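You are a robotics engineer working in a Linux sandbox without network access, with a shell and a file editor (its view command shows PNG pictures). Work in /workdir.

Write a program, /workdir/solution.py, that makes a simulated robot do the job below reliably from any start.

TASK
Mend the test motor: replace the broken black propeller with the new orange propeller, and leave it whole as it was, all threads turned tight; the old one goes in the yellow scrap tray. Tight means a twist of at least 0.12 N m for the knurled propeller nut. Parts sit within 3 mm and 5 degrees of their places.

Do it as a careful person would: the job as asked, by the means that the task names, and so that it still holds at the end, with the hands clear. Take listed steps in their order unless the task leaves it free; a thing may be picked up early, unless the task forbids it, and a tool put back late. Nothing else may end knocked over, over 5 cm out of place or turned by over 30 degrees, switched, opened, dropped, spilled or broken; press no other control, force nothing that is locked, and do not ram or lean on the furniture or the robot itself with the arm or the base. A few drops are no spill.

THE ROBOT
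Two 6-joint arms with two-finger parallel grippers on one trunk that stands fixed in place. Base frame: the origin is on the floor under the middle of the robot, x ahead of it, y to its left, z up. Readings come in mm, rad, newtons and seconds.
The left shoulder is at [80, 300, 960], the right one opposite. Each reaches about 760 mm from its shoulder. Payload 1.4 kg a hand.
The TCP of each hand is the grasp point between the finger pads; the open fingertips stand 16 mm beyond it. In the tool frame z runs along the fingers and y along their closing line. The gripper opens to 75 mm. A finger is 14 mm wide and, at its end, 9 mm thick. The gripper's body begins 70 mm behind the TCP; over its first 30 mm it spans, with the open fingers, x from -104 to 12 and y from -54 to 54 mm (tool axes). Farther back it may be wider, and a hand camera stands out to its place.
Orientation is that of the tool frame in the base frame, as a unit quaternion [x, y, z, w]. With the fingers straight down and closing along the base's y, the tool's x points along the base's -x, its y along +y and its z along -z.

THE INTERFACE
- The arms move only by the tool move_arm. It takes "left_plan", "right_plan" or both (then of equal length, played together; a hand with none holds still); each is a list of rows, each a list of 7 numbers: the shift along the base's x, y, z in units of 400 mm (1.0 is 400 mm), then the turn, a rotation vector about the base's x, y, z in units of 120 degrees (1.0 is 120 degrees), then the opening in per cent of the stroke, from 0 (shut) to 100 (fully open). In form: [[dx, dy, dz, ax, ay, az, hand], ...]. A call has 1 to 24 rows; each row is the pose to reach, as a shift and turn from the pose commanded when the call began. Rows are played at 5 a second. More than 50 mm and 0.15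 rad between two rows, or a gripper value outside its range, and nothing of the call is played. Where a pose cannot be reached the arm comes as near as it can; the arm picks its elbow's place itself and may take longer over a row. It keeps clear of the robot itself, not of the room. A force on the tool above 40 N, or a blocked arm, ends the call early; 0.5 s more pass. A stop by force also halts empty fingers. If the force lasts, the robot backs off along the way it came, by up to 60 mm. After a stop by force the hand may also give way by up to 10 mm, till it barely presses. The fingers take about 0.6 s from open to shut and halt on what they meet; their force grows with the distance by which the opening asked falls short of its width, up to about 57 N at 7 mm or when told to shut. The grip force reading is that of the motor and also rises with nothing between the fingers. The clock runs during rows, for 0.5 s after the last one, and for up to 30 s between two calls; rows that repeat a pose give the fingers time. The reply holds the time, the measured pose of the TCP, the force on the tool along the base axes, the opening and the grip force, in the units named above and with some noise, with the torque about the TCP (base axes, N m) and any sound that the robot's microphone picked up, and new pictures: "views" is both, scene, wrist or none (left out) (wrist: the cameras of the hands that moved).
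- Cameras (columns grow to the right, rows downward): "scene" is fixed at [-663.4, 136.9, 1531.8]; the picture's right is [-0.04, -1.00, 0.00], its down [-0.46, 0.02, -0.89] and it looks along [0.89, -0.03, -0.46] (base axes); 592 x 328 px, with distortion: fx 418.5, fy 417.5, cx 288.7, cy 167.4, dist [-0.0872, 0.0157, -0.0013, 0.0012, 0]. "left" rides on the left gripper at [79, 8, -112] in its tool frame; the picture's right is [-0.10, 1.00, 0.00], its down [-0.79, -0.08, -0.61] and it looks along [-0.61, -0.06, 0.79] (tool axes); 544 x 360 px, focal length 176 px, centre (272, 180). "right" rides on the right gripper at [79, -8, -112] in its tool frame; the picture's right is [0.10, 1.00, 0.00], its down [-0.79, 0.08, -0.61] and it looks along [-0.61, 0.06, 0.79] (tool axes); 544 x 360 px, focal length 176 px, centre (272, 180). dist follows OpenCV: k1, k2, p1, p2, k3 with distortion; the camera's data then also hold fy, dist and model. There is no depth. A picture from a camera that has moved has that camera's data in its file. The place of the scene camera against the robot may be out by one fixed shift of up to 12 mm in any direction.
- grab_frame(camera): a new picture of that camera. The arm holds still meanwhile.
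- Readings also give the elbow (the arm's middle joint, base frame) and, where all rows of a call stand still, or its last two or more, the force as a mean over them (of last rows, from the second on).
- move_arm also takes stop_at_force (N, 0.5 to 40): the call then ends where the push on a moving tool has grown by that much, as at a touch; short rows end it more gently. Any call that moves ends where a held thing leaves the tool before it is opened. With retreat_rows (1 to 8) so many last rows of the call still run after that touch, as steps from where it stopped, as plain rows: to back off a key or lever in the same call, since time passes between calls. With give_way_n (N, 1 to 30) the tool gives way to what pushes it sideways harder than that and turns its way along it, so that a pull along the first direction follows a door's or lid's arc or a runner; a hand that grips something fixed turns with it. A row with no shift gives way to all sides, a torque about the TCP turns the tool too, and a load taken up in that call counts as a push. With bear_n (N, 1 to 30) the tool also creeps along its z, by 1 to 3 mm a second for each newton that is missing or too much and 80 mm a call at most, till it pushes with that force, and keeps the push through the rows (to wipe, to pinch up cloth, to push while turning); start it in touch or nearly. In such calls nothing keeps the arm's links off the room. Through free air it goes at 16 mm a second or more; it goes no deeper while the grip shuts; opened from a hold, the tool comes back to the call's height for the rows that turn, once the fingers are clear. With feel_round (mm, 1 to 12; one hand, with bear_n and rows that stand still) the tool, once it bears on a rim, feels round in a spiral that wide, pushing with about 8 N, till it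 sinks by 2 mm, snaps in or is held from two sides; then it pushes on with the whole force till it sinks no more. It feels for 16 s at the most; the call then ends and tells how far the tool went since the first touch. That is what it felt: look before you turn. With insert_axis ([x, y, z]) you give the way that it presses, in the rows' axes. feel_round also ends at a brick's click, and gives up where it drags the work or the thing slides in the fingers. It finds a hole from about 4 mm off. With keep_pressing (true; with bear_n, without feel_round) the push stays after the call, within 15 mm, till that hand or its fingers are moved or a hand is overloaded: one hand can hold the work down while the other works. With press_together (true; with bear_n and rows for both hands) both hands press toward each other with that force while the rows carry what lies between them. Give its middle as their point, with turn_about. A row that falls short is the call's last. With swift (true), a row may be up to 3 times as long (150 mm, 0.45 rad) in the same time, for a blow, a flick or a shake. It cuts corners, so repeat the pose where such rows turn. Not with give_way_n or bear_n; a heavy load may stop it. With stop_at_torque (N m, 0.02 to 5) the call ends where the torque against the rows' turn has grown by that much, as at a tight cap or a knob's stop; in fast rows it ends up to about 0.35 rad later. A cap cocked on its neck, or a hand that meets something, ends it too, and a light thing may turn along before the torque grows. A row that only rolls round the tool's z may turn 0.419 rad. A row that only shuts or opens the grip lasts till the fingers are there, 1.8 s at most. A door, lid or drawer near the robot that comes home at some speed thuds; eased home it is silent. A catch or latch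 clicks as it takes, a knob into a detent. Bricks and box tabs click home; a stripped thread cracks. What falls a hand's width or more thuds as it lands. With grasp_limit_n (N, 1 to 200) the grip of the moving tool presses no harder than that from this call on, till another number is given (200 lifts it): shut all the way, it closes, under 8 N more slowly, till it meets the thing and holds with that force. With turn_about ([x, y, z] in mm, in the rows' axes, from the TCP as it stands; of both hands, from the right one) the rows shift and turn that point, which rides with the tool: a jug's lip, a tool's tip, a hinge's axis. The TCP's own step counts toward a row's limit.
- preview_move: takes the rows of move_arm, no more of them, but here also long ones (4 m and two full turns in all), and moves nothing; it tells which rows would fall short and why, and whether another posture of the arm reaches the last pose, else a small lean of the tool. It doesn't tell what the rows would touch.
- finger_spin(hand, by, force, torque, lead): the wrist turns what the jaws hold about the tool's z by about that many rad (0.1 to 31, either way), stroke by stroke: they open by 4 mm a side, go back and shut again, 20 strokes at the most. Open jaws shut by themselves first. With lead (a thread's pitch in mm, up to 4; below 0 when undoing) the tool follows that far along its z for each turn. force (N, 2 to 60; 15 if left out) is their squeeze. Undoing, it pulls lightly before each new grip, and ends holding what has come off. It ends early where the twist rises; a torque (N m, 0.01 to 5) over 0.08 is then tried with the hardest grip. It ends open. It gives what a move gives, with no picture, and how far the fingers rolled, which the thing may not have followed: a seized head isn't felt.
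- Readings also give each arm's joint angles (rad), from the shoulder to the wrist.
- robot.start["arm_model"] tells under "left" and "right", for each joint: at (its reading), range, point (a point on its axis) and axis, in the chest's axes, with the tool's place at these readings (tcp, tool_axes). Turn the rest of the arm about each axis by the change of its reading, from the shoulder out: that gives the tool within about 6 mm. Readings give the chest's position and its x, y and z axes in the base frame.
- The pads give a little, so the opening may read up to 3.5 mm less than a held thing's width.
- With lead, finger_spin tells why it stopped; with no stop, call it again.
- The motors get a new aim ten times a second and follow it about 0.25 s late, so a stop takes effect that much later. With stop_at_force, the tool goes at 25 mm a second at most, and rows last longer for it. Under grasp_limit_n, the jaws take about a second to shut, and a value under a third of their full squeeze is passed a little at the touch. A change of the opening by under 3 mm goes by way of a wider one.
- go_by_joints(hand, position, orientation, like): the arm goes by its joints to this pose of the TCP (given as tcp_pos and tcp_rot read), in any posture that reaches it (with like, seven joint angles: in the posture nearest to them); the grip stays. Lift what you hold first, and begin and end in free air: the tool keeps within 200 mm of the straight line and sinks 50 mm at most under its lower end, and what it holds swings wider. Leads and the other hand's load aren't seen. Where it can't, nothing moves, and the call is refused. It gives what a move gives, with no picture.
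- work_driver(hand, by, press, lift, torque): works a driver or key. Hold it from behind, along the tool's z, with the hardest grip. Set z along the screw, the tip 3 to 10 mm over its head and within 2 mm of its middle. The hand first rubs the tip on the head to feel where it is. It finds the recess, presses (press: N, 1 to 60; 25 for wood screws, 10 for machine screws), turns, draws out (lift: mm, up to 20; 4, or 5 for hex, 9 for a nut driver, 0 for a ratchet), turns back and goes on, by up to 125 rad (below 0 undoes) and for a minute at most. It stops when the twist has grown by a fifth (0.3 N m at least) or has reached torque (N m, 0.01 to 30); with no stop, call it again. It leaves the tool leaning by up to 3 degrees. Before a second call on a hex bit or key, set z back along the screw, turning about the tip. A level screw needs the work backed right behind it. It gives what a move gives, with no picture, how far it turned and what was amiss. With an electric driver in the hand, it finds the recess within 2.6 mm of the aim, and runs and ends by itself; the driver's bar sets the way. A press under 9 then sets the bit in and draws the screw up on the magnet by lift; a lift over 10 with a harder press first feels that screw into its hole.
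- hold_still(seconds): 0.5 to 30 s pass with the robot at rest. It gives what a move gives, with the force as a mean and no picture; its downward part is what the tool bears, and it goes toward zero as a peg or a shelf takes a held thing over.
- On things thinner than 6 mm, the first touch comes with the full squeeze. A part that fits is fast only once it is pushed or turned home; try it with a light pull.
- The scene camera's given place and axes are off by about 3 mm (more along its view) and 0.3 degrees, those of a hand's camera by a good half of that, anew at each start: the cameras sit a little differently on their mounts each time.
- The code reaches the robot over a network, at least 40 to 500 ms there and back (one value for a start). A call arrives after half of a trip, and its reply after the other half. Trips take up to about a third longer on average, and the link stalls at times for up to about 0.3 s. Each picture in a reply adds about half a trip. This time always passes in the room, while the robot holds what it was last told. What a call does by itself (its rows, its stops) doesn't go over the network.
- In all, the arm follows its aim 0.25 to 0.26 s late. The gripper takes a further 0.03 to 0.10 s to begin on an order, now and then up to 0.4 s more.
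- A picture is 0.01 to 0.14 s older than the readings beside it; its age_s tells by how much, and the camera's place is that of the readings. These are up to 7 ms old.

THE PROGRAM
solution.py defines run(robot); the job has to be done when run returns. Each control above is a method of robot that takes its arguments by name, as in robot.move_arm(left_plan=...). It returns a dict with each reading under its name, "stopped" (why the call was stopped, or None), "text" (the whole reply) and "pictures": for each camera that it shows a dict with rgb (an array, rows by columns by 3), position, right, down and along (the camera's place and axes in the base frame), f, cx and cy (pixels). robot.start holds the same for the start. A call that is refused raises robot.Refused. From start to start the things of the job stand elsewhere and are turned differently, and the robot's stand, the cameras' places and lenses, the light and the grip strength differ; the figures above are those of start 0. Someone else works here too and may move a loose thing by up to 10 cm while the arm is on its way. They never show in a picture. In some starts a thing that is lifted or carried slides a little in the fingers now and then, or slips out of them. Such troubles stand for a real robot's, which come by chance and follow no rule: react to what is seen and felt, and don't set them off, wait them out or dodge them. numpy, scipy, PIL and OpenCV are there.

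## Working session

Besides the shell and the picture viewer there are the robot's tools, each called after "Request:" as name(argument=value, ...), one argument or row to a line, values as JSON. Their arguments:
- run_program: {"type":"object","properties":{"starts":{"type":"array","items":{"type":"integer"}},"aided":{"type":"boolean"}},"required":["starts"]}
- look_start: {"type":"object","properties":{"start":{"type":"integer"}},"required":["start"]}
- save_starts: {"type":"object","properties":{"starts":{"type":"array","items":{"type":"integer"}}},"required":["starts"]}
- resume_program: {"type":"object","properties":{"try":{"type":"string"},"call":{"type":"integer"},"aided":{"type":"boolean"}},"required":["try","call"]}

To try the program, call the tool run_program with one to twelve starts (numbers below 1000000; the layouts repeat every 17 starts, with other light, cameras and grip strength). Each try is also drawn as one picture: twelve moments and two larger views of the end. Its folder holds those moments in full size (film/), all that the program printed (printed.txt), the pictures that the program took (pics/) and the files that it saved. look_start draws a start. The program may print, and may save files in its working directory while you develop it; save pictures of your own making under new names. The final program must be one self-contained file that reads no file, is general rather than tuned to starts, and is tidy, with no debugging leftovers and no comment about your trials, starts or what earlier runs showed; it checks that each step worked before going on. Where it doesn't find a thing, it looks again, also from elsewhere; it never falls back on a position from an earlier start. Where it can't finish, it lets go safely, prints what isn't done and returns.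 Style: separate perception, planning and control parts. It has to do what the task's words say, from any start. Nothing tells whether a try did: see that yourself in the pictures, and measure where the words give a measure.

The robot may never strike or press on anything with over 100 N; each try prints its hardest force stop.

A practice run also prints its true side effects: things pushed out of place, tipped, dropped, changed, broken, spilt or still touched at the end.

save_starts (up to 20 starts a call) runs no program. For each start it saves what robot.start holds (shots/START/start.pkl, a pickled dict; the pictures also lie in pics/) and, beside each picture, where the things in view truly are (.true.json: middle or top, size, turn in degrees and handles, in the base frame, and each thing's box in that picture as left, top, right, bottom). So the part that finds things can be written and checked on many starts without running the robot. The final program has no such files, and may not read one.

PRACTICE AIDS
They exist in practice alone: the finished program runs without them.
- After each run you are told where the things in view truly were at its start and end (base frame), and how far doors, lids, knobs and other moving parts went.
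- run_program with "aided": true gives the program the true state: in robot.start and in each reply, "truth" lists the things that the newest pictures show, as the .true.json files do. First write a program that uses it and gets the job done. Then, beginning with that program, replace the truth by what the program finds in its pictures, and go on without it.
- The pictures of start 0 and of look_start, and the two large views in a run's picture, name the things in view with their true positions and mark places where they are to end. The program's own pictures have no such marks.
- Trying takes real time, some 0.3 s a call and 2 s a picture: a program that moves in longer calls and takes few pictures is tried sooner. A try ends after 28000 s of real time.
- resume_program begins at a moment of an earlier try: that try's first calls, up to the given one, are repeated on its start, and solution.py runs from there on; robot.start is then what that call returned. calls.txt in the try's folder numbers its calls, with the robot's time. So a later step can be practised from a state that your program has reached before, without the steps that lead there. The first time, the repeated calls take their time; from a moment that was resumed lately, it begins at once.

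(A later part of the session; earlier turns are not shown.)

```bash
cd /workdir && wc -l src/*.py && cat dev/build.sh && cat dev/main.py && cat dev/o.sh && ls runs | tail -20
```

```text
  164 src/a_geometry.py
  135 src/b_shapes.py
  431 src/c_perception.py
  219 src/d_planning.py
  219 src/e_control.py
  522 src/f_job.py
 1690 total
# usage: build.sh final|dev
cd /workdir
if [ "$1" = final ]; then cat src/[a-z]_*.py > solution.py; else printf "import sys; sys.path.insert(0,'/workdir/dev')\nfrom main import run\n" > solution.py; fi
wc -l solution.py
"""dev driver: traces the job, saves it after each step, and resumes from a saved state"""
from core import *
import core,contextlib,os,traceback,io,time
from lib import Log
PARTS={p.name:p for p in(CONE,NUT,OLD,NEW,TRAY)}
def f1(x): return '['+' '.join('%.1f'%v for v in x)+']'
def ps(T): return 'None' if T is None else f1(T[:3,3])+' y%.0f t%.1f'%(np.degrees(heading(T[:,0])),np.degrees(tilt(T) if tilt(T)<2.2 else np.pi-tilt(T)))
class P(pickle.Pickler):
    def persistent_id(s,o):
        if isinstance(o,Part): return o.name
        if isinstance(o,Log): return 'robot'
        if isinstance(o,dict) and 'pictures' in o: return 'reply'
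def unpickle(path,robot):
    class U(pickle.Unpickler):
        def persistent_load(s,k): return robot if k=='robot' else robot.start if k=='reply' else PARTS[k]
    return U(open(path,'rb')).load()
def key(r): return '%.1f_%.1f_%.1f'%(r['t'],r['left_tcp_pos'][0],r['right_tcp_pos'][0])
G={}
def say(*a): print('%4d %4.0f'%(G['base']+G['robot'].n,G['robot'].last['t']),*a,flush=True)
def save(tag):
    with open('ck_%s.pkl'%key(G['robot'].last),'wb') as f: P(f).dump((G['job'],G['step'],G['base']+G['robot'].n,G.get('S')))
    say('SAVED',tag)
NAMES={'red nose cone':CONE,'knurled propeller nut':NUT,'broken black propeller':OLD,'orange propeller':NEW}
def truth(part):
    for t in G['robot'].last.get('truth') or []:
        if NAMES.get(t['name']) is part and 'centre' in t and G.get('S') is not None:
            c=carry(G['S'],t['centre'])-part.middle;return ' TRUE %s y%.0f t%d'%(f1(c),t['yaw']+np.degrees(heading(G['S'][:,0])),t['tilt'])
    return ''
def slim(v): return dict(rgb=v.rgb,camera=v.camera,f=v.focal,c=v.centre,hidden=v.hidden,stand=v.shows_stand)
def wrapm(cls,name,after,before=None):
    f=getattr(cls,name)
    def g(s,*a,**k):
        n=G['robot'].n;b=before(s,*a,**k) if before else None;r=f(s,*a,**k);after(s,r,G['robot'].n-n,b,*a,**k);return r
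    setattr(cls,name,g)
def trace():
    if G.get('traced'): return
    G['traced']=1
    def sent(s,r,n,b,*a,**k):
        h=[l for l in s.reply['text'].split('\n') if l.startswith('heard')]
        if h: say(' ',*h)
    wrapm(Arm,'send',sent)
    wrapm(Arm,'settle',lambda s,r,n,b,*a,**k:(not r or n>9) and say('  settle',r,n))
    wrapm(Arm,'screw',lambda s,r,n,b,*a,**k:s.stroke==0 and say('  screw %.2f M %.2f lag %.0f z %.1f op %.1f'%(a[1],s.twist,(s.aim-s.joints)[5]*1e3,s.tool[2,3],s.opening),s.reply[s.side+'_contact_force']))
    wrapm(Hand,'look',lambda s,r,n,b:r.shows_stand or say('  (no stand)'))
    wrapm(Hand,'sees',lambda s,r,n,b,v,p:say(' sees' if r else ' MISSES',p.name,ps(s.places[p]),truth(p)))
    wrapm(Hand,'seek',lambda s,r,n,b,p,*a:say(' FOUND',p.name,ps(s.places[p]),truth(p)),lambda s,p,*a:say(' seek',p.name))
    wrapm(Hand,'measure_hold',lambda s,r,n,b:say(' hold',f1(s.hold[:3,3]),'d',f1(twist(inverse(b)@s.hold)*[1,1,1,57,57,57]),'at',ps(s.arm.tool@s.hold),truth(s.held)),lambda s:s.hold)
    wrapm(Hand,'take_hold',lambda s,r,n,b,p,g:say(' took',p.name,ps(s.arm.tool),'square' if g.square else 'askew','op',s.arm.opening))
    wrapm(Hand,'push_down',lambda s,r,n,b,t,h:say(' push',h,'->',ps(s.arm.tool@s.hold),s.arm.reply[s.arm.side+'_contact_force']))
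    wrapm(Hand,'aim_at_shaft',lambda s,r,n,b,p:say(' aimed',f1(p[:3,3]),ps(s.arm.tool@s.hold)))
    wrapm(Hand,'sees_seated',lambda s,r,n,b,p:say(' seated' if r else ' NOT SEATED',p.name,truth(p)))
    wrapm(Hand,'recover',lambda s,r,n,b:None,lambda s:(s.held or s.lost) and save('recover op %.1f'%s.arm.opening))
    S=core.search
    def search(views,part):
        m=S(views,part)
        if G['step'] or G.get('dump'):
            with open('search_%d.pkl'%(G['base']+G['robot'].n),'wb') as f: pickle.dump((part.name,[slim(v) for v in views],truth(part),G['job'].hand.places.get(part)),f)
        say('  search',len(views),'%.2f'%m.score,ps(m.pose));return m
    core.search=search
    wrapm(Planner,'spot',lambda s,r,n,b,p,*a:say(' spot',p.name,ps(r)))
def drive(robot,stop=99,patch=None):
  with open('out.txt','w') as f, contextlib.redirect_stdout(f):
    start=robot.start;robot=Log(robot);G.update(robot=robot,base=0,step=0,S=None);trace()
    ck=glob.glob('/workdir/runs/*/ck_%s.pkl'%key(start)) if start['t']>0 else []
    if ck: job,G['step'],G['base'],G['S']=unpickle(sorted(ck)[0],robot)
    else:
        job=Job(robot);T={t['name']:t for t in start.get('truth') or []}
        if 'red nose cone' in T: G['S']=inverse(level([*T['red nose cone']['centre'][:2],740],np.radians(T['red nose cone']['yaw']+90)))
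    G['job']=job
    if patch and patch(job): return
    steps=job.steps()
    try:
        while G['step']<min(stop,len(steps)):
            name,step=steps[G['step']];say('STEP',G['step'],name)
            if not job.attempt(step): say('FAILED');break
            G['step']+=1;save(G['step'])
        if stop>=99: job.finish()
    except Exception: say(traceback.format_exc());return
    say('END')
def run(robot): drive(robot)
# usage: o.sh RUN [pattern]
grep -E "${2:-.}" /workdir/runs/$1/out.txt | cut -c1-220 | sed 's/  */ /g; s/\.0\b//g; s/-0\b/0/g; s/ propeller//; s/nose cone/cone/'
026_start34
026_start35
026_start36
026_start37
026_start39
026_start40
027_start34
028_start34
029_start41
029_start42
029_start44
029_start47
029_start49
029_start50
030_start51
030_start53
031_start54
031_start58
031_start59
031_start61
```

```bash
cd /workdir && cat src/a_geometry.py src/b_shapes.py
```

```text
"""Mend the test motor: swap its broken black propeller for the orange one.

Lengths are in mm and angles in rad. Once the motor stand has been found, all
places are given in its frame: the origin lies on the table under the shaft,
x points away from the label and z up.
"""
from collections import namedtuple
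from dataclasses import dataclass
from functools import cached_property, lru_cache
from itertools import product

import cv2
import numpy as np
from scipy.linalg import block_diag
from scipy.spatial.transform import Rotation

# =============================================================================
# Geometry
# =============================================================================

UP = np.array([0.0, 0.0, 1.0])
FINGERS_DOWN = np.diag([-1.0, 1.0, -1.0])


def norm(vectors):
    return np.linalg.norm(vectors, axis=-1)


def unit(vector):
    return np.asarray(vector, float) / max(norm(vector), 1e-9)


def turn(vector):
    """Rotation matrix of a rotation vector."""
    return cv2.Rodrigues(np.asarray(vector, float))[0]


def rotvec(matrix):
    return Rotation.from_matrix(matrix).as_rotvec()


def pose(place=(0, 0, 0), axes=np.eye(3)):
    frame = np.eye(4)
    frame[:3, :3], frame[:3, 3] = axes, place
    return frame


def level(place, yaw=0.0):
    """Pose of an upright thing."""
    return pose(place, turn(UP * yaw))


def grasp(place, yaw):
    """Pose of the tool with the fingers straight down and the hand's bulk toward `yaw`."""
    return pose(place, turn(UP * yaw) @ FINGERS_DOWN)


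def inverse(frame):
    return pose(-frame[:3, :3].T @ frame[:3, 3], frame[:3, :3].T)


def carry(frame, points):
    return np.asarray(points, float) @ frame[:3, :3].T + frame[:3, 3]


def raised(frame, height):
    return pose(UP * height) @ frame


def nudge(step):
    """Pose of a six-vector: a shift and a rotation vector."""
    return pose(step[:3], turn(step[3:]))


def twist(frame):
    return np.r_[frame[:3, 3], rotvec(frame[:3, :3])]


def between(start, end, share):
    swing = rotvec(end[:3, :3] @ start[:3, :3].T)
    return pose(start[:3, 3] + share * (end - start)[:3, 3], turn(share * swing) @ start[:3, :3])


def heading(vector):
    return np.arctan2(vector[1], vector[0])


def wrap(angle, period=2 * np.pi):
    return (angle + period / 2) % period - period / 2


def tilt(frame):
    """Angle between a frame's z and the vertical."""
    return np.arccos(np.clip(frame[2, 2], -1, 1))


def angle_between(first, second):
    return norm(rotvec(first[:3, :3].T @ second[:3, :3]))


def spread(*sigmas):
    return np.diag(np.square(sigmas, dtype=float))


def in_own_axes(frame, covariance):
    """The covariance of a pose, turned from the room's axes to its own."""
    axes = block_diag(frame[:3, :3], frame[:3, :3])
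    return axes.T @ covariance @ axes


def box(x0, x1, y0, y1, z0, z1):
    return np.array([(x, y, z) for x in (x0, x1) for y in (y0, y1) for z in (z0, z1)], float)


def lathe(*profile, count=40):
    """Points of a solid of revolution about z, from (radius, height) pairs."""
    angles = np.arange(count) * 2 * np.pi / count
    return np.concatenate([np.c_[r * np.cos(angles), r * np.sin(angles), np.full(count, z)]
                           for r, z in profile])


class Chain:
    """Kinematics of one arm, in the base frame."""

    JOINTS = [0, 1, 3, 4, 5, 6]
    WEIGHTS = np.array([1, 1, 1, 200, 200, 200.0])

    def __init__(self, start, side):
        model, chest = start["arm_model"][side], np.array(start["chest position"])
        self.home = np.array(model["at"])[self.JOINTS]
        self.limits = np.array(model["range"])[self.JOINTS]
        self.points = np.array(model["point"])[self.JOINTS] + chest
        self.axes = np.array([unit(model["axis"][joint]) for joint in self.JOINTS])
        self.tool = pose(model["tcp"] + chest, turn(rotvec(np.transpose(model["tool_axes"]))))

    def motion(self, joints):
        """The tool's pose and its Jacobian."""
        rotation, shift, points, axes = np.eye(3), np.zeros(3), [], []
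        for point, axis, angle in zip(self.points, self.axes, joints - self.home):
            points.append(rotation @ point + shift)
            axes.append(rotation @ axis)
            rotation = rotation @ turn(axis * angle)
            shift = points[-1] - rotation @ point
        tool = pose(shift, rotation) @ self.tool
        return tool, np.c_[np.cross(axes, tool[:3, 3] - points), axes].T

    def pose(self, joints):
        return self.motion(joints)[0]

    def solve(self, goal, joints):
        """The joint angles near `joints` that reach a pose, or None."""
        for _ in range(30):
            tool, jacobian = self.motion(joints)
            miss = np.r_[(goal - tool)[:3, 3], rotvec(goal[:3, :3] @ tool[:3, :3].T)] * self.WEIGHTS
            if norm(miss) < 0.02:
                return joints
            jacobian = jacobian * self.WEIGHTS[:, None]
            step = np.linalg.solve(jacobian.T @ jacobian + 4 * np.eye(6), jacobian.T @ miss)
            joints = joints + step * min(1, 0.4 / np.abs(step).max())
        return None

    def margin(self, joints):
        """How far the joints are from their limits."""
        return min((joints - self.limits[:, 0]).min(), (self.limits[:, 1] - joints).min())


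# =============================================================================
# What the things look like
# =============================================================================

# A shape is a list of convex pieces, the later ones in front. `cue` names the
# colour that fades at a piece's outline; a piece without one only hides others.
# A `line` is an open outline, given point by point.
Piece = namedtuple("Piece", "points cue line", defaults=(None, False))


@dataclass(eq=False)
class Part:
    """A loose thing. Its origin is the middle of its underside."""

    name: str
    shape: list
    colour: str
    period: float = 0.0     # the turn after which it looks the same; 0 if it is round
    width: float = 0.0      # between the fingers
    hold: float = 0.0       # height of the TCP over its underside
    seat: float = 0.0       # height of its underside on the motor
    squeeze: float = 25.0   # grip force in N
    topple: float = 0.0     # its tilt when it lies on its side; 0 if it cannot

    @cached_property
    def points(self):
        return np.concatenate([piece.points for piece in self.shape])

    @cached_property
    def middle(self):
        return UP * self.points[:, 2].max() / 2

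    def yaws(self, step):
        """The yaws at which it looks different when upright."""
        return np.arange(0, max(self.period, step / 2), step)

    def resting(self, axes):
        """Its pose on the table, its middle over the origin, when it is turned to `axes`."""
        return pose(-np.r_[(axes @ self.middle)[:2], (self.points @ axes[2]).min()], axes)


def propeller(cue, short=np.inf):
    """A propeller with its blades along x; the one toward -x may be broken off `short`."""
    stations = np.array([9, 16, 28, 42, 58, 74, 88, 97, 102.3])
    chords = np.array([4.8, 6.3, 8.9, 10.15, 9.87, 8.2, 5.86, 3.77, 2.0])
    pitch = np.interp(stations, [9, 45, 101], [0.51, BLADE_PITCH, 0.2])
    across = np.c_[0 * chords, chords * np.cos(pitch), chords * np.sin(pitch)]
    blade = np.concatenate([np.outer(stations, [1, 0, 0]) + UP * BLADE_HEIGHT + edge * across for edge in (-1, 1)])
    return [Piece(blade, cue), Piece(blade[blade[:, 0] <= short] * [-1, -1, 1], cue),
            Piece(lathe((8.85, 0), (8.85, 11)), cue),
            Piece(box(7, 11, -3, 3, 3, 8)), Piece(box(-11, -7, -3, 3, 3, 8))]


TABLE_HEIGHT = 740.0
SHAFT_TOP = 128.0
NUT_TOP = 121.0
THREAD_TOP = 115.0
THREAD_PITCH = 1.0
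HOLDER_HEIGHT = 26.0
TRAY_FLOOR = 4.0
BLADE_PITCH = 0.32
BLADE_HEIGHT = 5.35
FINGERTIP = 17.0
FULL_OPENING = 75.0

LABEL = Piece(box(-46, -33.5, -34.9, 34.9, 7.3, 7.3), "yellow")
STAND = [
    Piece(box(-50, 50, -60, 60, 7.3, 7.3), "bright"),
    LABEL,
    *[Piece(box(x - 3, x + 3, y - 3, y + 3, 6, 46)) for x in (-22, 22) for y in (-22, 22)],
    Piece(box(-27.3, 27.9, -27.6, 27.6, 44.4, 47.7), "dark"),
    Piece(box(22, 52, -17, 17, 20, 58)),
    Piece(lathe((21, 50), (21, 84), (8, 92))),
    Piece(lathe((11.3, 92), (11.3, 98))),
    Piece(lathe((3.15, 98), (3.15, SHAFT_TOP))),
]
HOLDER = [Piece(box(-40, 40, -25, 25, 0, 12)), Piece(lathe((9, 12), (9, HOLDER_HEIGHT), (3, 39)))]
ROBOT_FRONT = [Piece(box(-200, 178, -450, 450, 770, 870))]
TRAY_WALLS = [Piece(box(*span, 0, 30)) for span in ((-126, 126, -50, -43), (-126, 126, 43, 50),
                                                    (-126, -120, -50, 50), (120, 126, -50, 50))]

CONE = Part("nose cone", [Piece(lathe((17.3, 0.4), (17.2, 16), (15.3, 24), (12.9, 30), (9.8, 35),
                                      (6.5, 39), (4.1, 41), (0.5, 42)), "red")],
            "red", width=34.5, hold=20.0, seat=110.0, squeeze=45.0, topple=1.9)
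NUT = Part("nut", [Piece(lathe((10.7, 0), (11.5, 0.8), (11.5, 11.2), (10.7, 12)), "brass")],
           "brass", width=23.0, hold=19.5, seat=109.0, squeeze=40.0, topple=np.pi / 2)
OLD = Part("black propeller", propeller("dark", short=80), "dark", 2 * np.pi, width=17.7, hold=19.8, seat=98.0)
NEW = Part("orange propeller", propeller("orange"), "orange", np.pi, width=17.7, hold=19.8, seat=98.0)
TRAY = Part("scrap tray", [Piece(np.concatenate([
    lathe((10, z), count=16) + [x * (length - 10), y * (width - 10), 0]
    for length, width, z in ((125, 45.5, 0), (125.5, 49.6, 30)) for x in (-1, 1) for y in (-1, 1)]), "yellow")],
    "yellow", np.pi)

# The left hand's fingers as its camera sees them when fully open, in the tool frame.
FINGER_OUTLINES = (
    np.array([[6.0, -62.22, -54.78], [6.23, -58.19, -45.98], [6.29, -50.15, -27.28],
              [6.1, -43.95, -10.97], [6.16, -42.4, -0.91], [5.94, -40.88, 8.97],
              [5.2, -40.1, 15.17], [3.08, -39.01, 17.09], [-0.05, -38.53, 16.45],
              [-4.49, -37.6, 13.64], [-17.26, -37.86, 1.67], [-26.92, -37.86, -13.06],
              [-35.49, -37.74, -26.09], [-44.86, -37.57, -41.12]]),
    np.array([[6.39, 60.37, -61.57], [6.22, 59.54, -49.4], [6.03, 51.41, -29.84],
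              [6.06, 44.26, -12.79], [5.87, 42.4, -0.93], [5.58, 40.82, 8.84],
              [4.76, 40.45, 15.04], [3.47, 38.61, 17.56], [-0.08, 37.92, 16.66],
              [-4.01, 37.01, 12.17], [-15.57, 36.77, -2.18], [-21.94, 36.93, -11.89],
              [-27.51, 37.07, -20.5], [-34.87, 37.13, -32.92]]),
)


def finger_outlines(side, opening):
    mirror = [1, 1 if side == "left" else -1, 1]
    return [(points + [0, sign * (opening - FULL_OPENING) / 2, 0]) * mirror
            for points, sign in zip(FINGER_OUTLINES, (-1, 1))]


@lru_cache(maxsize=None)
def hand_points(opening):
    """Points all over the fingers, the hand and its camera, in the tool frame."""
    depths = np.array([FINGERTIP, 11, 3, -6, -16, -26, -34, -42])
    backs = np.interp(-depths, [-FINGERTIP, 6, 26, 42], [-4, -25, -52, -85])
    thicknesses = np.interp(-depths, [-FINGERTIP, 11, 42], [2, 7, 20])
    fingers = [(x, side * (opening / 2 + out), z) for z, back, thickness in zip(depths, backs, thicknesses)
               for x in np.arange(6, back - 5, -10) for out in (0, thickness) for side in (-1, 1)]
    blocks = [np.mgrid[-104:12:9j, -54:54:9j, -88:-48:4j], np.mgrid[-78:-8:6j, -35:35:6j, -160:-100:5j],
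              np.mgrid[10:94:7j, -24:24:4j, -132:-102:3j]]
    return np.concatenate([fingers] + [block.reshape(3, -1).T for block in blocks])


def placed(frame, shape):
    return [piece._replace(points=carry(frame, piece.points)) for piece in shape]


def plain(shape):
    return [piece._replace(cue=None) for piece in shape]
```

```bash
cd /workdir && cat src/c_perception.py
```

```text
# =============================================================================
# Perception
# =============================================================================

# A shape fitted to a picture: its pose, what the picture tells about that pose
# (an information matrix), the share of its outline that was found, and in how many points.
Match = namedtuple("Match", "pose information score count", defaults=(np.zeros((6, 6)), 0.0, 0))

# The table round the stand, as a grid of cells.
CELL = 2.0
GRID = np.moveaxis(np.mgrid[-400:400:CELL, -400:400:CELL], 0, -1)


def cells_of(points):
    """The grid's indices under some points."""
    cells = np.clip(np.round((points[..., :2] - GRID[0, 0]) / CELL).astype(int), 0, len(GRID) - 1)
    return cells[..., 0], cells[..., 1]


def hull(pixels):
    return cv2.convexHull(pixels.astype(np.float32), returnPoints=False)[:, 0]


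def camera_pose(picture):
    axes = np.c_[picture["right"], picture["down"], picture["along"]]
    return pose(picture["position"], turn(rotvec(axes)))


class View:
    """A picture of a hand camera, with the camera's pose and what the hand hides."""

    def __init__(self, picture, camera):
        self.rgb, self.camera = picture["rgb"], camera
        self.focal, self.centre = picture["f"], np.array([picture["cx"], picture["cy"]]) - 0.5
        self.size = np.array(self.rgb.shape[1::-1])
        self.hidden = np.zeros(self.rgb.shape[:2], bool)
        self.shows_stand = False

    @cached_property
    def colours(self):
        """Red, green and blue, balanced on the grey parts of the picture."""
        image = self.rgb.astype(np.float32)
        value = image.mean(2)
        grey = (value > 90) & (image.max(2) < 245) & (np.ptp(image, axis=2) < 0.25 * value)
        if grey.sum() > 500:
            image /= np.median(image[grey] / value[grey][:, None], axis=0)
        return image.transpose(2, 0, 1)

    @cached_property
    def cues(self):
        red, green, blue = self.colours
        value = (red + green + blue) / 3
        return {"bright": value, "dark": -value, "red": red - green, "orange": red - 0.7 * blue,
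                "yellow": (red + green) / 2 - blue, "brass": 0.9 * green - 0.4 * red - blue}

    @cached_property
    def masks(self):
        red, green, blue = self.colours
        return {"red": (green < 0.5 * red) & (green - blue < 0.14 * red) & (red > 60),
                "orange": (green < 0.68 * red) & (green - blue > 0.14 * red) & (blue < 0.42 * red) & (red > 110),
                "yellow": (blue < 0.7 * green) & (green > 0.62 * red) & (red > 50),
                "brass": (blue < 0.7 * green) & (green > 0.62 * red),
                "dark": (red < 90) & (green < 90) & (blue < 100)}

    def mask(self, colour):
        """The pixels of one colour."""
        return self.masks[colour] & ~self.hidden

    def blobs(self, colour, least):
        """Middle and area of each patch of a colour, the largest first."""
        _, _, stats, middles = cv2.connectedComponentsWithStats(self.mask(colour).astype(np.uint8))
        found = [(middle, area) for middle, area in zip(middles[1:], stats[1:, 4]) if area >= least]
        return sorted(found, key=lambda blob: -blob[1])

    def area(self, shape):
        mask = np.zeros(self.hidden.shape, np.uint8)
        for piece in shape:
            self.paint(mask, piece.points)
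        return mask > 0

    def covered(self, frame, shape, colour):
        """The share of a shape's picture that shows a colour."""
        area = self.area(placed(frame, shape))
        return self.mask(colour)[area].sum() / max(area.sum(), 1)

    def lacks(self, part, place, others):
        """Whether a part's place is in plain sight, past the `others`, and the part is not there."""
        area = self.area(placed(place, part.shape))
        free = area & ~self.hidden & ~self.area(others)
        middle = carry(place, part.middle)
        return (self.inside(self.project(middle)) and self.local(middle)[2] > 50 and free.sum() > 0.6 * area.sum()
                and self.mask(part.colour)[free].mean() < 0.15)

    def hide_hand(self, tool, side, opening):
        mask = np.zeros(self.hidden.shape, np.uint8)
        for finger in finger_outlines(side, opening):
            root = [[8, finger[-1, 1], -70], [8, finger[0, 1], -72], [-100, finger[-1, 1], -50]]
            self.paint(mask, carry(tool, np.r_[finger, root]))
        body = np.r_[box(12, 12, -64, 64, -88, -70), box(-104, -104, -64, 64, -88, -48)]
        self.paint(mask, carry(tool, body))
        self.hidden |= cv2.dilate(mask, np.ones((5, 5))) > 0

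    def paint(self, mask, points, value=1, border=1):
        pixels = self.project(points)
        polygon = np.round(pixels[hull(pixels)] * 8).astype(np.int32)
        cv2.fillPoly(mask, [polygon], value, shift=3)
        cv2.polylines(mask, [polygon], True, value, border, shift=3)

    def local(self, points):
        return carry(inverse(self.camera), points)

    def project(self, points):
        seen = self.local(points)
        return seen[..., :2] / np.maximum(seen[..., 2:], 5) * self.focal + self.centre

    def ray(self, pixel):
        return self.camera[:3, :3] @ unit(np.r_[(pixel - self.centre) / self.focal, 1])

    def on_plane(self, pixel, height):
        """Where a pixel's ray meets a level plane."""
        ray = self.ray(pixel)
        return self.camera[:3, 3] + ray * (height - self.camera[2, 3]) / min(ray[2], -0.05)

    def inside(self, pixels):
        return ((pixels >= 3) & (pixels < self.size - 4)).all(-1)

    def sample(self, image, pixels):
        pixels = pixels.astype(np.float32)
        return cv2.remap(image, pixels[..., 0], pixels[..., 1], cv2.INTER_LINEAR,
                         borderMode=cv2.BORDER_REPLICATE)

    def from_above(self, image, height):
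        """An image laid out on the grid at a height, and the cells that are in sight."""
        points = np.dstack([GRID, np.full(GRID.shape[:2], height)])
        pixels = self.project(points)
        seen = self.inside(pixels) & (self.local(points)[..., 2] > 30)
        seen &= self.sample(self.hidden.astype(np.float32), pixels) == 0
        return self.sample(image.astype(np.float32), pixels), seen

    def outline(self, frame, shape):
        """Points on a shape's visible outline, their outward normals in the picture and their cues."""
        layers = np.zeros(self.hidden.shape, np.uint8)
        found = [(np.zeros((0, 3)), np.zeros((0, 2)), np.zeros(0, int))]
        for layer, piece in enumerate(shape, 1):
            points = carry(frame, piece.points)
            depth, pixels = self.local(points)[:, 2], self.project(points)
            if depth.min() < 10:
                continue
            self.paint(layers, points, layer, border=3)
            if piece.cue is None:
                continue
            if piece.line:
                way = 1 if cv2.contourArea(pixels.astype(np.float32), True) > 0 else -1
                order = np.arange(len(points))[::way]
            else:
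                order = np.r_[hull(pixels), hull(pixels)[0]]
            sides = np.diff(pixels[order], axis=0)
            lengths = norm(sides)
            ends = np.r_[0, np.cumsum(lengths)]
            along = np.arange(1.0, ends[-1], 2.0)
            side = np.searchsorted(ends, along, "right") - 1
            share = (along - ends[side]) / lengths[side]
            off_corner = (lengths[side] < 8) | (np.minimum(share, 1 - share) * lengths[side] > 1.5)
            side, share = side[off_corner], share[off_corner]
            first, second = order[side], order[side + 1]
            share = share / (share + (1 - share) * depth[second] / depth[first])
            found.append((piece.points[first] + (piece.points[second] - piece.points[first]) * share[:, None],
                          sides[side, ::-1] * [1, -1] / lengths[side, None], np.full(len(side), layer)))
        points, normals, layer = map(np.concatenate, zip(*found))
        pixels = np.round(self.project(carry(frame, points))).astype(int)
        layers[self.hidden] = 255
        seen = self.inside(pixels)
        seen[seen] = layers[pixels[seen, 1], pixels[seen, 0]] <= layer[seen]
        return points[seen], normals[seen], np.array([shape[k - 1].cue for k in layer[seen]])

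    def edges(self, pixels, normals, cues, reach):
        """Distance along each normal to the nearest good edge, and that edge's strength."""
        steps = np.arange(-reach - 1, reach + 1.01, 0.25)
        lines = pixels[:, None] + steps[:, None] * normals[:, None]
        aside = 0.8 * normals[:, None, ::-1] * [1, -1]
        profile = np.zeros(lines.shape[:2])
        for cue in set(cues):
            own = cues == cue
            profile[own] = np.mean([self.sample(self.cues[cue], lines[own] + k * aside[own])
                                    for k in (-1, 0, 1)], axis=0)
        fall, steps = profile[:, :-6] - profile[:, 6:], steps[3:-3]
        peaks = np.zeros_like(fall)
        peaks[:, 1:-1] = fall[:, 1:-1] * ((fall[:, 1:-1] >= fall[:, :-2]) & (fall[:, 1:-1] > fall[:, 2:]))
        best = (peaks * np.exp(-0.5 * (steps / reach) ** 2)).argmax(1)[:, None]
        strength = np.take_along_axis(peaks, best, 1)
        near = np.clip(best + np.arange(-4, 5), 0, len(steps) - 1)
        weights = np.maximum(np.take_along_axis(fall, near, 1) - 0.7 * strength, 0) + 1e-6
        return (weights * steps[near]).sum(1) / weights.sum(1), strength[:, 0]

    def slide(self, frame, shape, reach):
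        """Shift a shape across the picture, by up to `reach` pixels, to where it fits best."""
        points, normals, cues = self.outline(frame, shape)
        if len(points) < 8:
            return frame
        pixels = self.project(carry(frame, points))
        steps = np.arange(-reach, reach + 0.1, 1.5)
        shifts = np.stack(np.meshgrid(steps, steps), -1).reshape(-1, 2)
        support = np.zeros(len(shifts))
        for cue in set(cues):
            moved, out = pixels[cues == cue, None] + shifts, 1.5 * normals[cues == cue, None]
            fall = self.sample(self.cues[cue], moved - out) - self.sample(self.cues[cue], moved + out)
            support += np.clip(fall - 6, 0, 30).sum(0)
        shift = shifts[(support * (1 - 0.1 * (norm(shifts) / reach) ** 2)).argmax()]
        depth = self.local(carry(frame, points))[:, 2].mean()
        return pose(self.camera[:3, :2] @ shift * depth / self.focal) @ frame

    def fit(self, guess, shape, doubt, start=None, reaches=(5, 3, 2, 2), swell=(-0.2, 0.25)):
        """Fit a shape's outline to the picture.

        `doubt` is the covariance of `guess`, in its own axes. Light and blur make an
        outline swell or shrink; `swell` gives the mean and spread of that, in pixels.
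        """
        frame, wider = guess if start is None else start, swell[0]
        prior = block_diag(np.linalg.inv(doubt), swell[1] ** -2)
        for reach in reaches:
            points, normals, cues = self.outline(frame, shape)
            if len(points) < 8:
                return Match(frame)
            pixels = self.project(carry(frame, points))
            distance, strength = self.edges(pixels, normals, cues, reach)
            goals = pixels + distance[:, None] * normals
            for scale in (reach / 2, reach / 4, reach / 4):
                seen = self.local(carry(frame, points))
                miss = ((goals - self.project(carry(frame, points))) * normals).sum(1) - wider
                pull = np.c_[normals, -(normals * seen[:, :2]).sum(1) / seen[:, 2]] * self.focal / seen[:, 2:]
                pull = pull @ self.camera[:3, :3].T @ frame[:3, :3]
                slopes = np.c_[pull, np.cross(points, pull), np.ones(len(points))]
                weights = np.clip((strength - 5) / 15, 0, 1) / (1 + (miss / scale) ** 2)
                information = slopes.T @ (slopes * weights[:, None])
                push = slopes.T @ (weights * miss) - prior @ np.r_[twist(inverse(guess) @ frame), wider - swell[0]]
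                step = np.linalg.solve(information + prior, push)
                frame, wider = frame @ nudge(step[:6]), wider + step[6]
        found = (np.abs(miss) < 0.8) & (strength > 8)
        blurred = np.outer(information[:6, 6], information[:6, 6]) / (information + prior)[6, 6]
        return Match(frame, information[:6, :6] - blurred, found.mean(), found.sum())


def best(matches):
    return max(matches, key=lambda match: match.score, default=Match(None))


def measure_mount(picture, mount, side, opening):
    """The camera's true pose on the hand, from how it sees the fingers."""
    shape = [Piece(finger, "dark", True) for finger in finger_outlines(side, opening)]
    doubt = spread(2, 2, 2, 0.002, 0.002, 0.002)
    return inverse(View(picture, mount).fit(np.eye(4), shape, doubt, None, (8, 5, 3, 2), (0, 0.01)).pose) @ mount


def find_stand(view):
    """The motor stand in the base frame, from a red patch that may be its nose cone."""
    shape = STAND + placed(level(UP * CONE.seat), CONE.shape)
    middle, matches = CONE.seat + CONE.middle[2], []
    for pixel, area in view.blobs("red", 40):
        cone = view.on_plane(pixel, TABLE_HEIGHT + middle)
        size = np.sqrt(area) * view.local(cone)[2] / view.focal
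        if not (20 < size < 55 and norm(cone[:2]) < 800):
            continue
        for yaw in np.radians(np.arange(0, 360, 15)):
            guess = level(cone - UP * middle, yaw)
            match = view.fit(guess, shape, spread(20, 20, 20, 0.06, 0.06, 0.15),
                             view.slide(guess, STAND, 12), (8, 5, 3, 2))
            if view.covered(match.pose, [LABEL], "yellow") > 0.3:
                matches.append(match)
    return best(matches)


def recognise(view, part, guess, doubt, reach=12):
    """Fit a part where it is expected. The score is 0 unless its colour is there too."""
    match = best([view.fit(guess, part.shape, doubt),
                  view.fit(guess, part.shape, doubt, view.slide(guess, part.shape, reach), (8, 5, 3, 2, 2))])
    if match.count < 12 or view.covered(match.pose, part.shape, part.colour) < 0.3:
        return Match(guess)
    return match


def footprint(frame, shape, cells):
    """How far each cell of a square grid round the origin lies from under a shape."""
    outside = np.ones((cells, cells), np.uint8)
    for piece in placed(frame, shape):
        corners = piece.points[:, 1::-1] / CELL + cells // 2
        cv2.fillConvexPoly(outside, np.round(corners[hull(corners)]).astype(np.int32), 0)
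    return CELL * cv2.distanceTransform(outside, cv2.DIST_L2, 5)


def likely_places(views, part, rest):
    """Where the views together show most of a part's colour in its outline, as it lies at `rest`."""
    layers = [view.from_above(view.mask(part.colour), carry(rest, part.middle)[2]) for view in views]
    share = sum(colour * seen for colour, seen in layers) / (0.5 + sum(seen for _, seen in layers))
    yaws = np.arange(0, 2 * np.pi, np.radians(20)) if tilt(rest) else part.yaws(np.radians(5))
    answers = []
    for yaw in yaws:
        away = footprint(level(0, yaw) @ rest, part.shape, 2 * int(norm(part.points).max() / CELL) + 15)
        under, around = away == 0, (away > 4) & (away < 13)
        answers.append(cv2.filter2D(share, -1, under / under.sum() - 0.7 * around / around.sum()))
    answer = np.max(answers, axis=0)
    for _ in range(4):
        cell = np.unravel_index(answer.argmax(), answer.shape)
        if answer[cell] > 0.12:
            yield level([*GRID[cell], 0], yaws[np.argmax([layer[cell] for layer in answers])]) @ rest
        answer[norm(GRID - GRID[cell]) < 25] = 0


def confirm(views, part, guess):
    """Refine a guess over several views. The score is that of the second best of them."""
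    doubt = in_own_axes(guess, spread(8, 8, 4, 0.03, 0.03, 0.25 if part.topple else 0.08))
    play = spread(1.5, 1.5, 1, 0.01, 0.01, 0.01)
    scores = []
    for view in 2 * views:
        match = recognise(view, part, guess, doubt + play, reach=6)
        if match.score > 0.5:
            step = twist(inverse(guess) @ match.pose)
            if step @ np.linalg.solve(doubt + play, step) < 25:
                guess, doubt = match.pose, np.linalg.inv(np.linalg.inv(doubt + play) + match.information)
            else:
                match = Match(guess)
        scores.append(match.score)
    return Match(guess, score=sorted([0.0] + scores[len(views):])[-2])


def find_on_shaft(views, part):
    """A part on the shaft, however it is turned."""
    doubt = spread(1, 1, 2, 0.01, 0.01, 0.15)
    guesses = product((part.seat, part.seat + 5), part.yaws(np.radians(15)))
    matches = [views[-1].fit(level(UP * height, yaw), part.shape, doubt, reaches=(8, 5, 3, 2))
               for height, yaw in guesses]
    place = max(matches, key=lambda match: match.count).pose
    return best([confirm(views, part, place @ level(0, yaw)) for yaw in (0, np.pi)])


def search(views, part):
    """Look for a part anywhere on the table, and failing that on the shaft."""
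    rests = [np.eye(4)]
    if part is NEW:
        rests.append(level(UP * HOLDER_HEIGHT))
    if part.topple:
        rests.append(part.resting(turn([0, part.topple, 0])))
    match = best([confirm(views, part, guess) for rest in rests for guess in likely_places(views, part, rest)])
    return match if match.score > 0.6 or part is TRAY else best([match, find_on_shaft(views, part)])


def bare_table(views):
    """The cells in which some view shows smooth table top, of the same grey as round the stand."""
    ring = (norm(GRID) > 85) & (norm(GRID) < 130)
    bare = np.zeros(GRID.shape[:2], bool)
    for view in views:
        image = np.log(cv2.GaussianBlur(view.colours.transpose(1, 2, 0).copy(), (0, 0), 1) + 20)
        rough = cv2.morphologyEx(image, cv2.MORPH_GRADIENT, np.ones((3, 3))).max(2)
        layers, seen = view.from_above(np.dstack([image, rough]), 0.0)
        if (ring & seen).sum() > 500:
            shade = layers[..., :3] - np.median(layers[ring & seen, :3], axis=0)
            bare |= seen & (layers[..., 3] < 0.06) & (np.ptp(shade, axis=2) < 0.1) & (np.abs(shade[..., 1]) < 0.4)
    bare = cv2.medianBlur(bare.astype(np.uint8), 5) & (footprint(np.eye(4), STAND, len(GRID)) > 0)
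    _, patches = cv2.connectedComponents(cv2.morphologyEx(bare, cv2.MORPH_OPEN, np.ones((3, 3))), connectivity=4)
    return (patches > 0) & np.isin(patches, patches[ring])


class Calibration:
    """Where a hand truly is, in the frame of the stand.

    The offsets of the six joint readings, the stand's place and yaw and a shift of
    the hand on its wrist are estimated from sights of the stand, those from
    postures like the present one counting most.
    """

    DOUBT = np.array([0.012, 0.012, 0.012, 0.06, 0.06, 0.06, 40, 40, 10, 0.1, 1.5, 1.5, 2.5])

    def __init__(self, chain, mount, stand=np.eye(4)):
        self.chain, self.mount, self.sights = chain, mount, []
        self.prior = np.r_[np.zeros(6), stand[:3, 3], heading(stand[:, 0]), np.zeros(3)]
        self.values = self.prior.copy()
        self.covariance = spread(*self.DOUBT)

    @property
    def base(self):
        return inverse(level(self.values[6:9], self.values[9]))

    @property
    def trunk(self):
        """The frame of the robot's body. The offsets turn the hand, but hardly move its TCP."""
        home = self.chain.home
        return self.base @ pose((self.chain.pose(home + self.offsets) - self.chain.pose(home))[:3, 3])

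    @property
    def offsets(self):
        return self.values[:6]

    def tool(self, joints):
        return self.base @ self.chain.pose(joints + self.offsets) @ pose(self.values[10:])

    def joints(self, tool, near):
        """The readings at which the tool has a pose, or None."""
        joints = self.chain.solve(inverse(self.base) @ tool @ pose(-self.values[10:]), near + self.offsets)
        return None if joints is None else joints - self.offsets

    def slopes(self, joints):
        """How the camera moves about the stand's origin as each estimated value grows."""
        tool, jacobian = self.chain.motion(joints + self.offsets)
        axes = self.base[:3, :3]
        spins = axes @ jacobian[3:]
        shifts = axes @ jacobian[:3] + np.cross(carry(self.base, tool[:3, 3]), spins.T).T
        return np.block([[shifts, -axes, np.zeros((3, 1)), axes @ tool[:3, :3]],
                         [spins, np.zeros((3, 3)), -UP[:, None], np.zeros((3, 3))]])

    def doubt(self, joints):
        """Covariance of the stand's apparent pose in a new picture."""
        slopes = self.slopes(joints)
        return (slopes @ self.covariance @ slopes.T + slopes[:, :6] @ slopes[:, :6].T * 0.006 ** 2
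                + spread(0.5, 0.5, 0.5, 0.002, 0.002, 0.002))

    def add(self, joints, camera, match):
        """Take in where the stand was seen by a camera that was thought to be at `camera`."""
        self.sights.append((joints, inverse(camera) @ match.pose, match.information))
        for _ in range(3):
            information = np.diag(self.DOUBT ** -2.0)
            push = information @ (self.prior - self.values)
            for age, (posture, stand, told) in enumerate(reversed(self.sights)):
                slopes = self.slopes(posture)
                play = 0.0003 + 0.0025 * np.sqrt(age) + 0.004 * min(norm(posture - joints), 1)
                noise = slopes[:, :6] @ slopes[:, :6].T * play ** 2 + spread(0.1, 0.1, 0.1, 1e-3, 1e-3, 1e-3)
                weight = told @ np.linalg.inv(np.eye(6) + noise @ told)
                information += slopes.T @ weight @ slopes
                push -= slopes.T @ weight @ twist(self.tool(posture) @ self.mount @ stand)
            self.covariance = np.linalg.inv(information)
            self.values = self.values + self.covariance @ push
```

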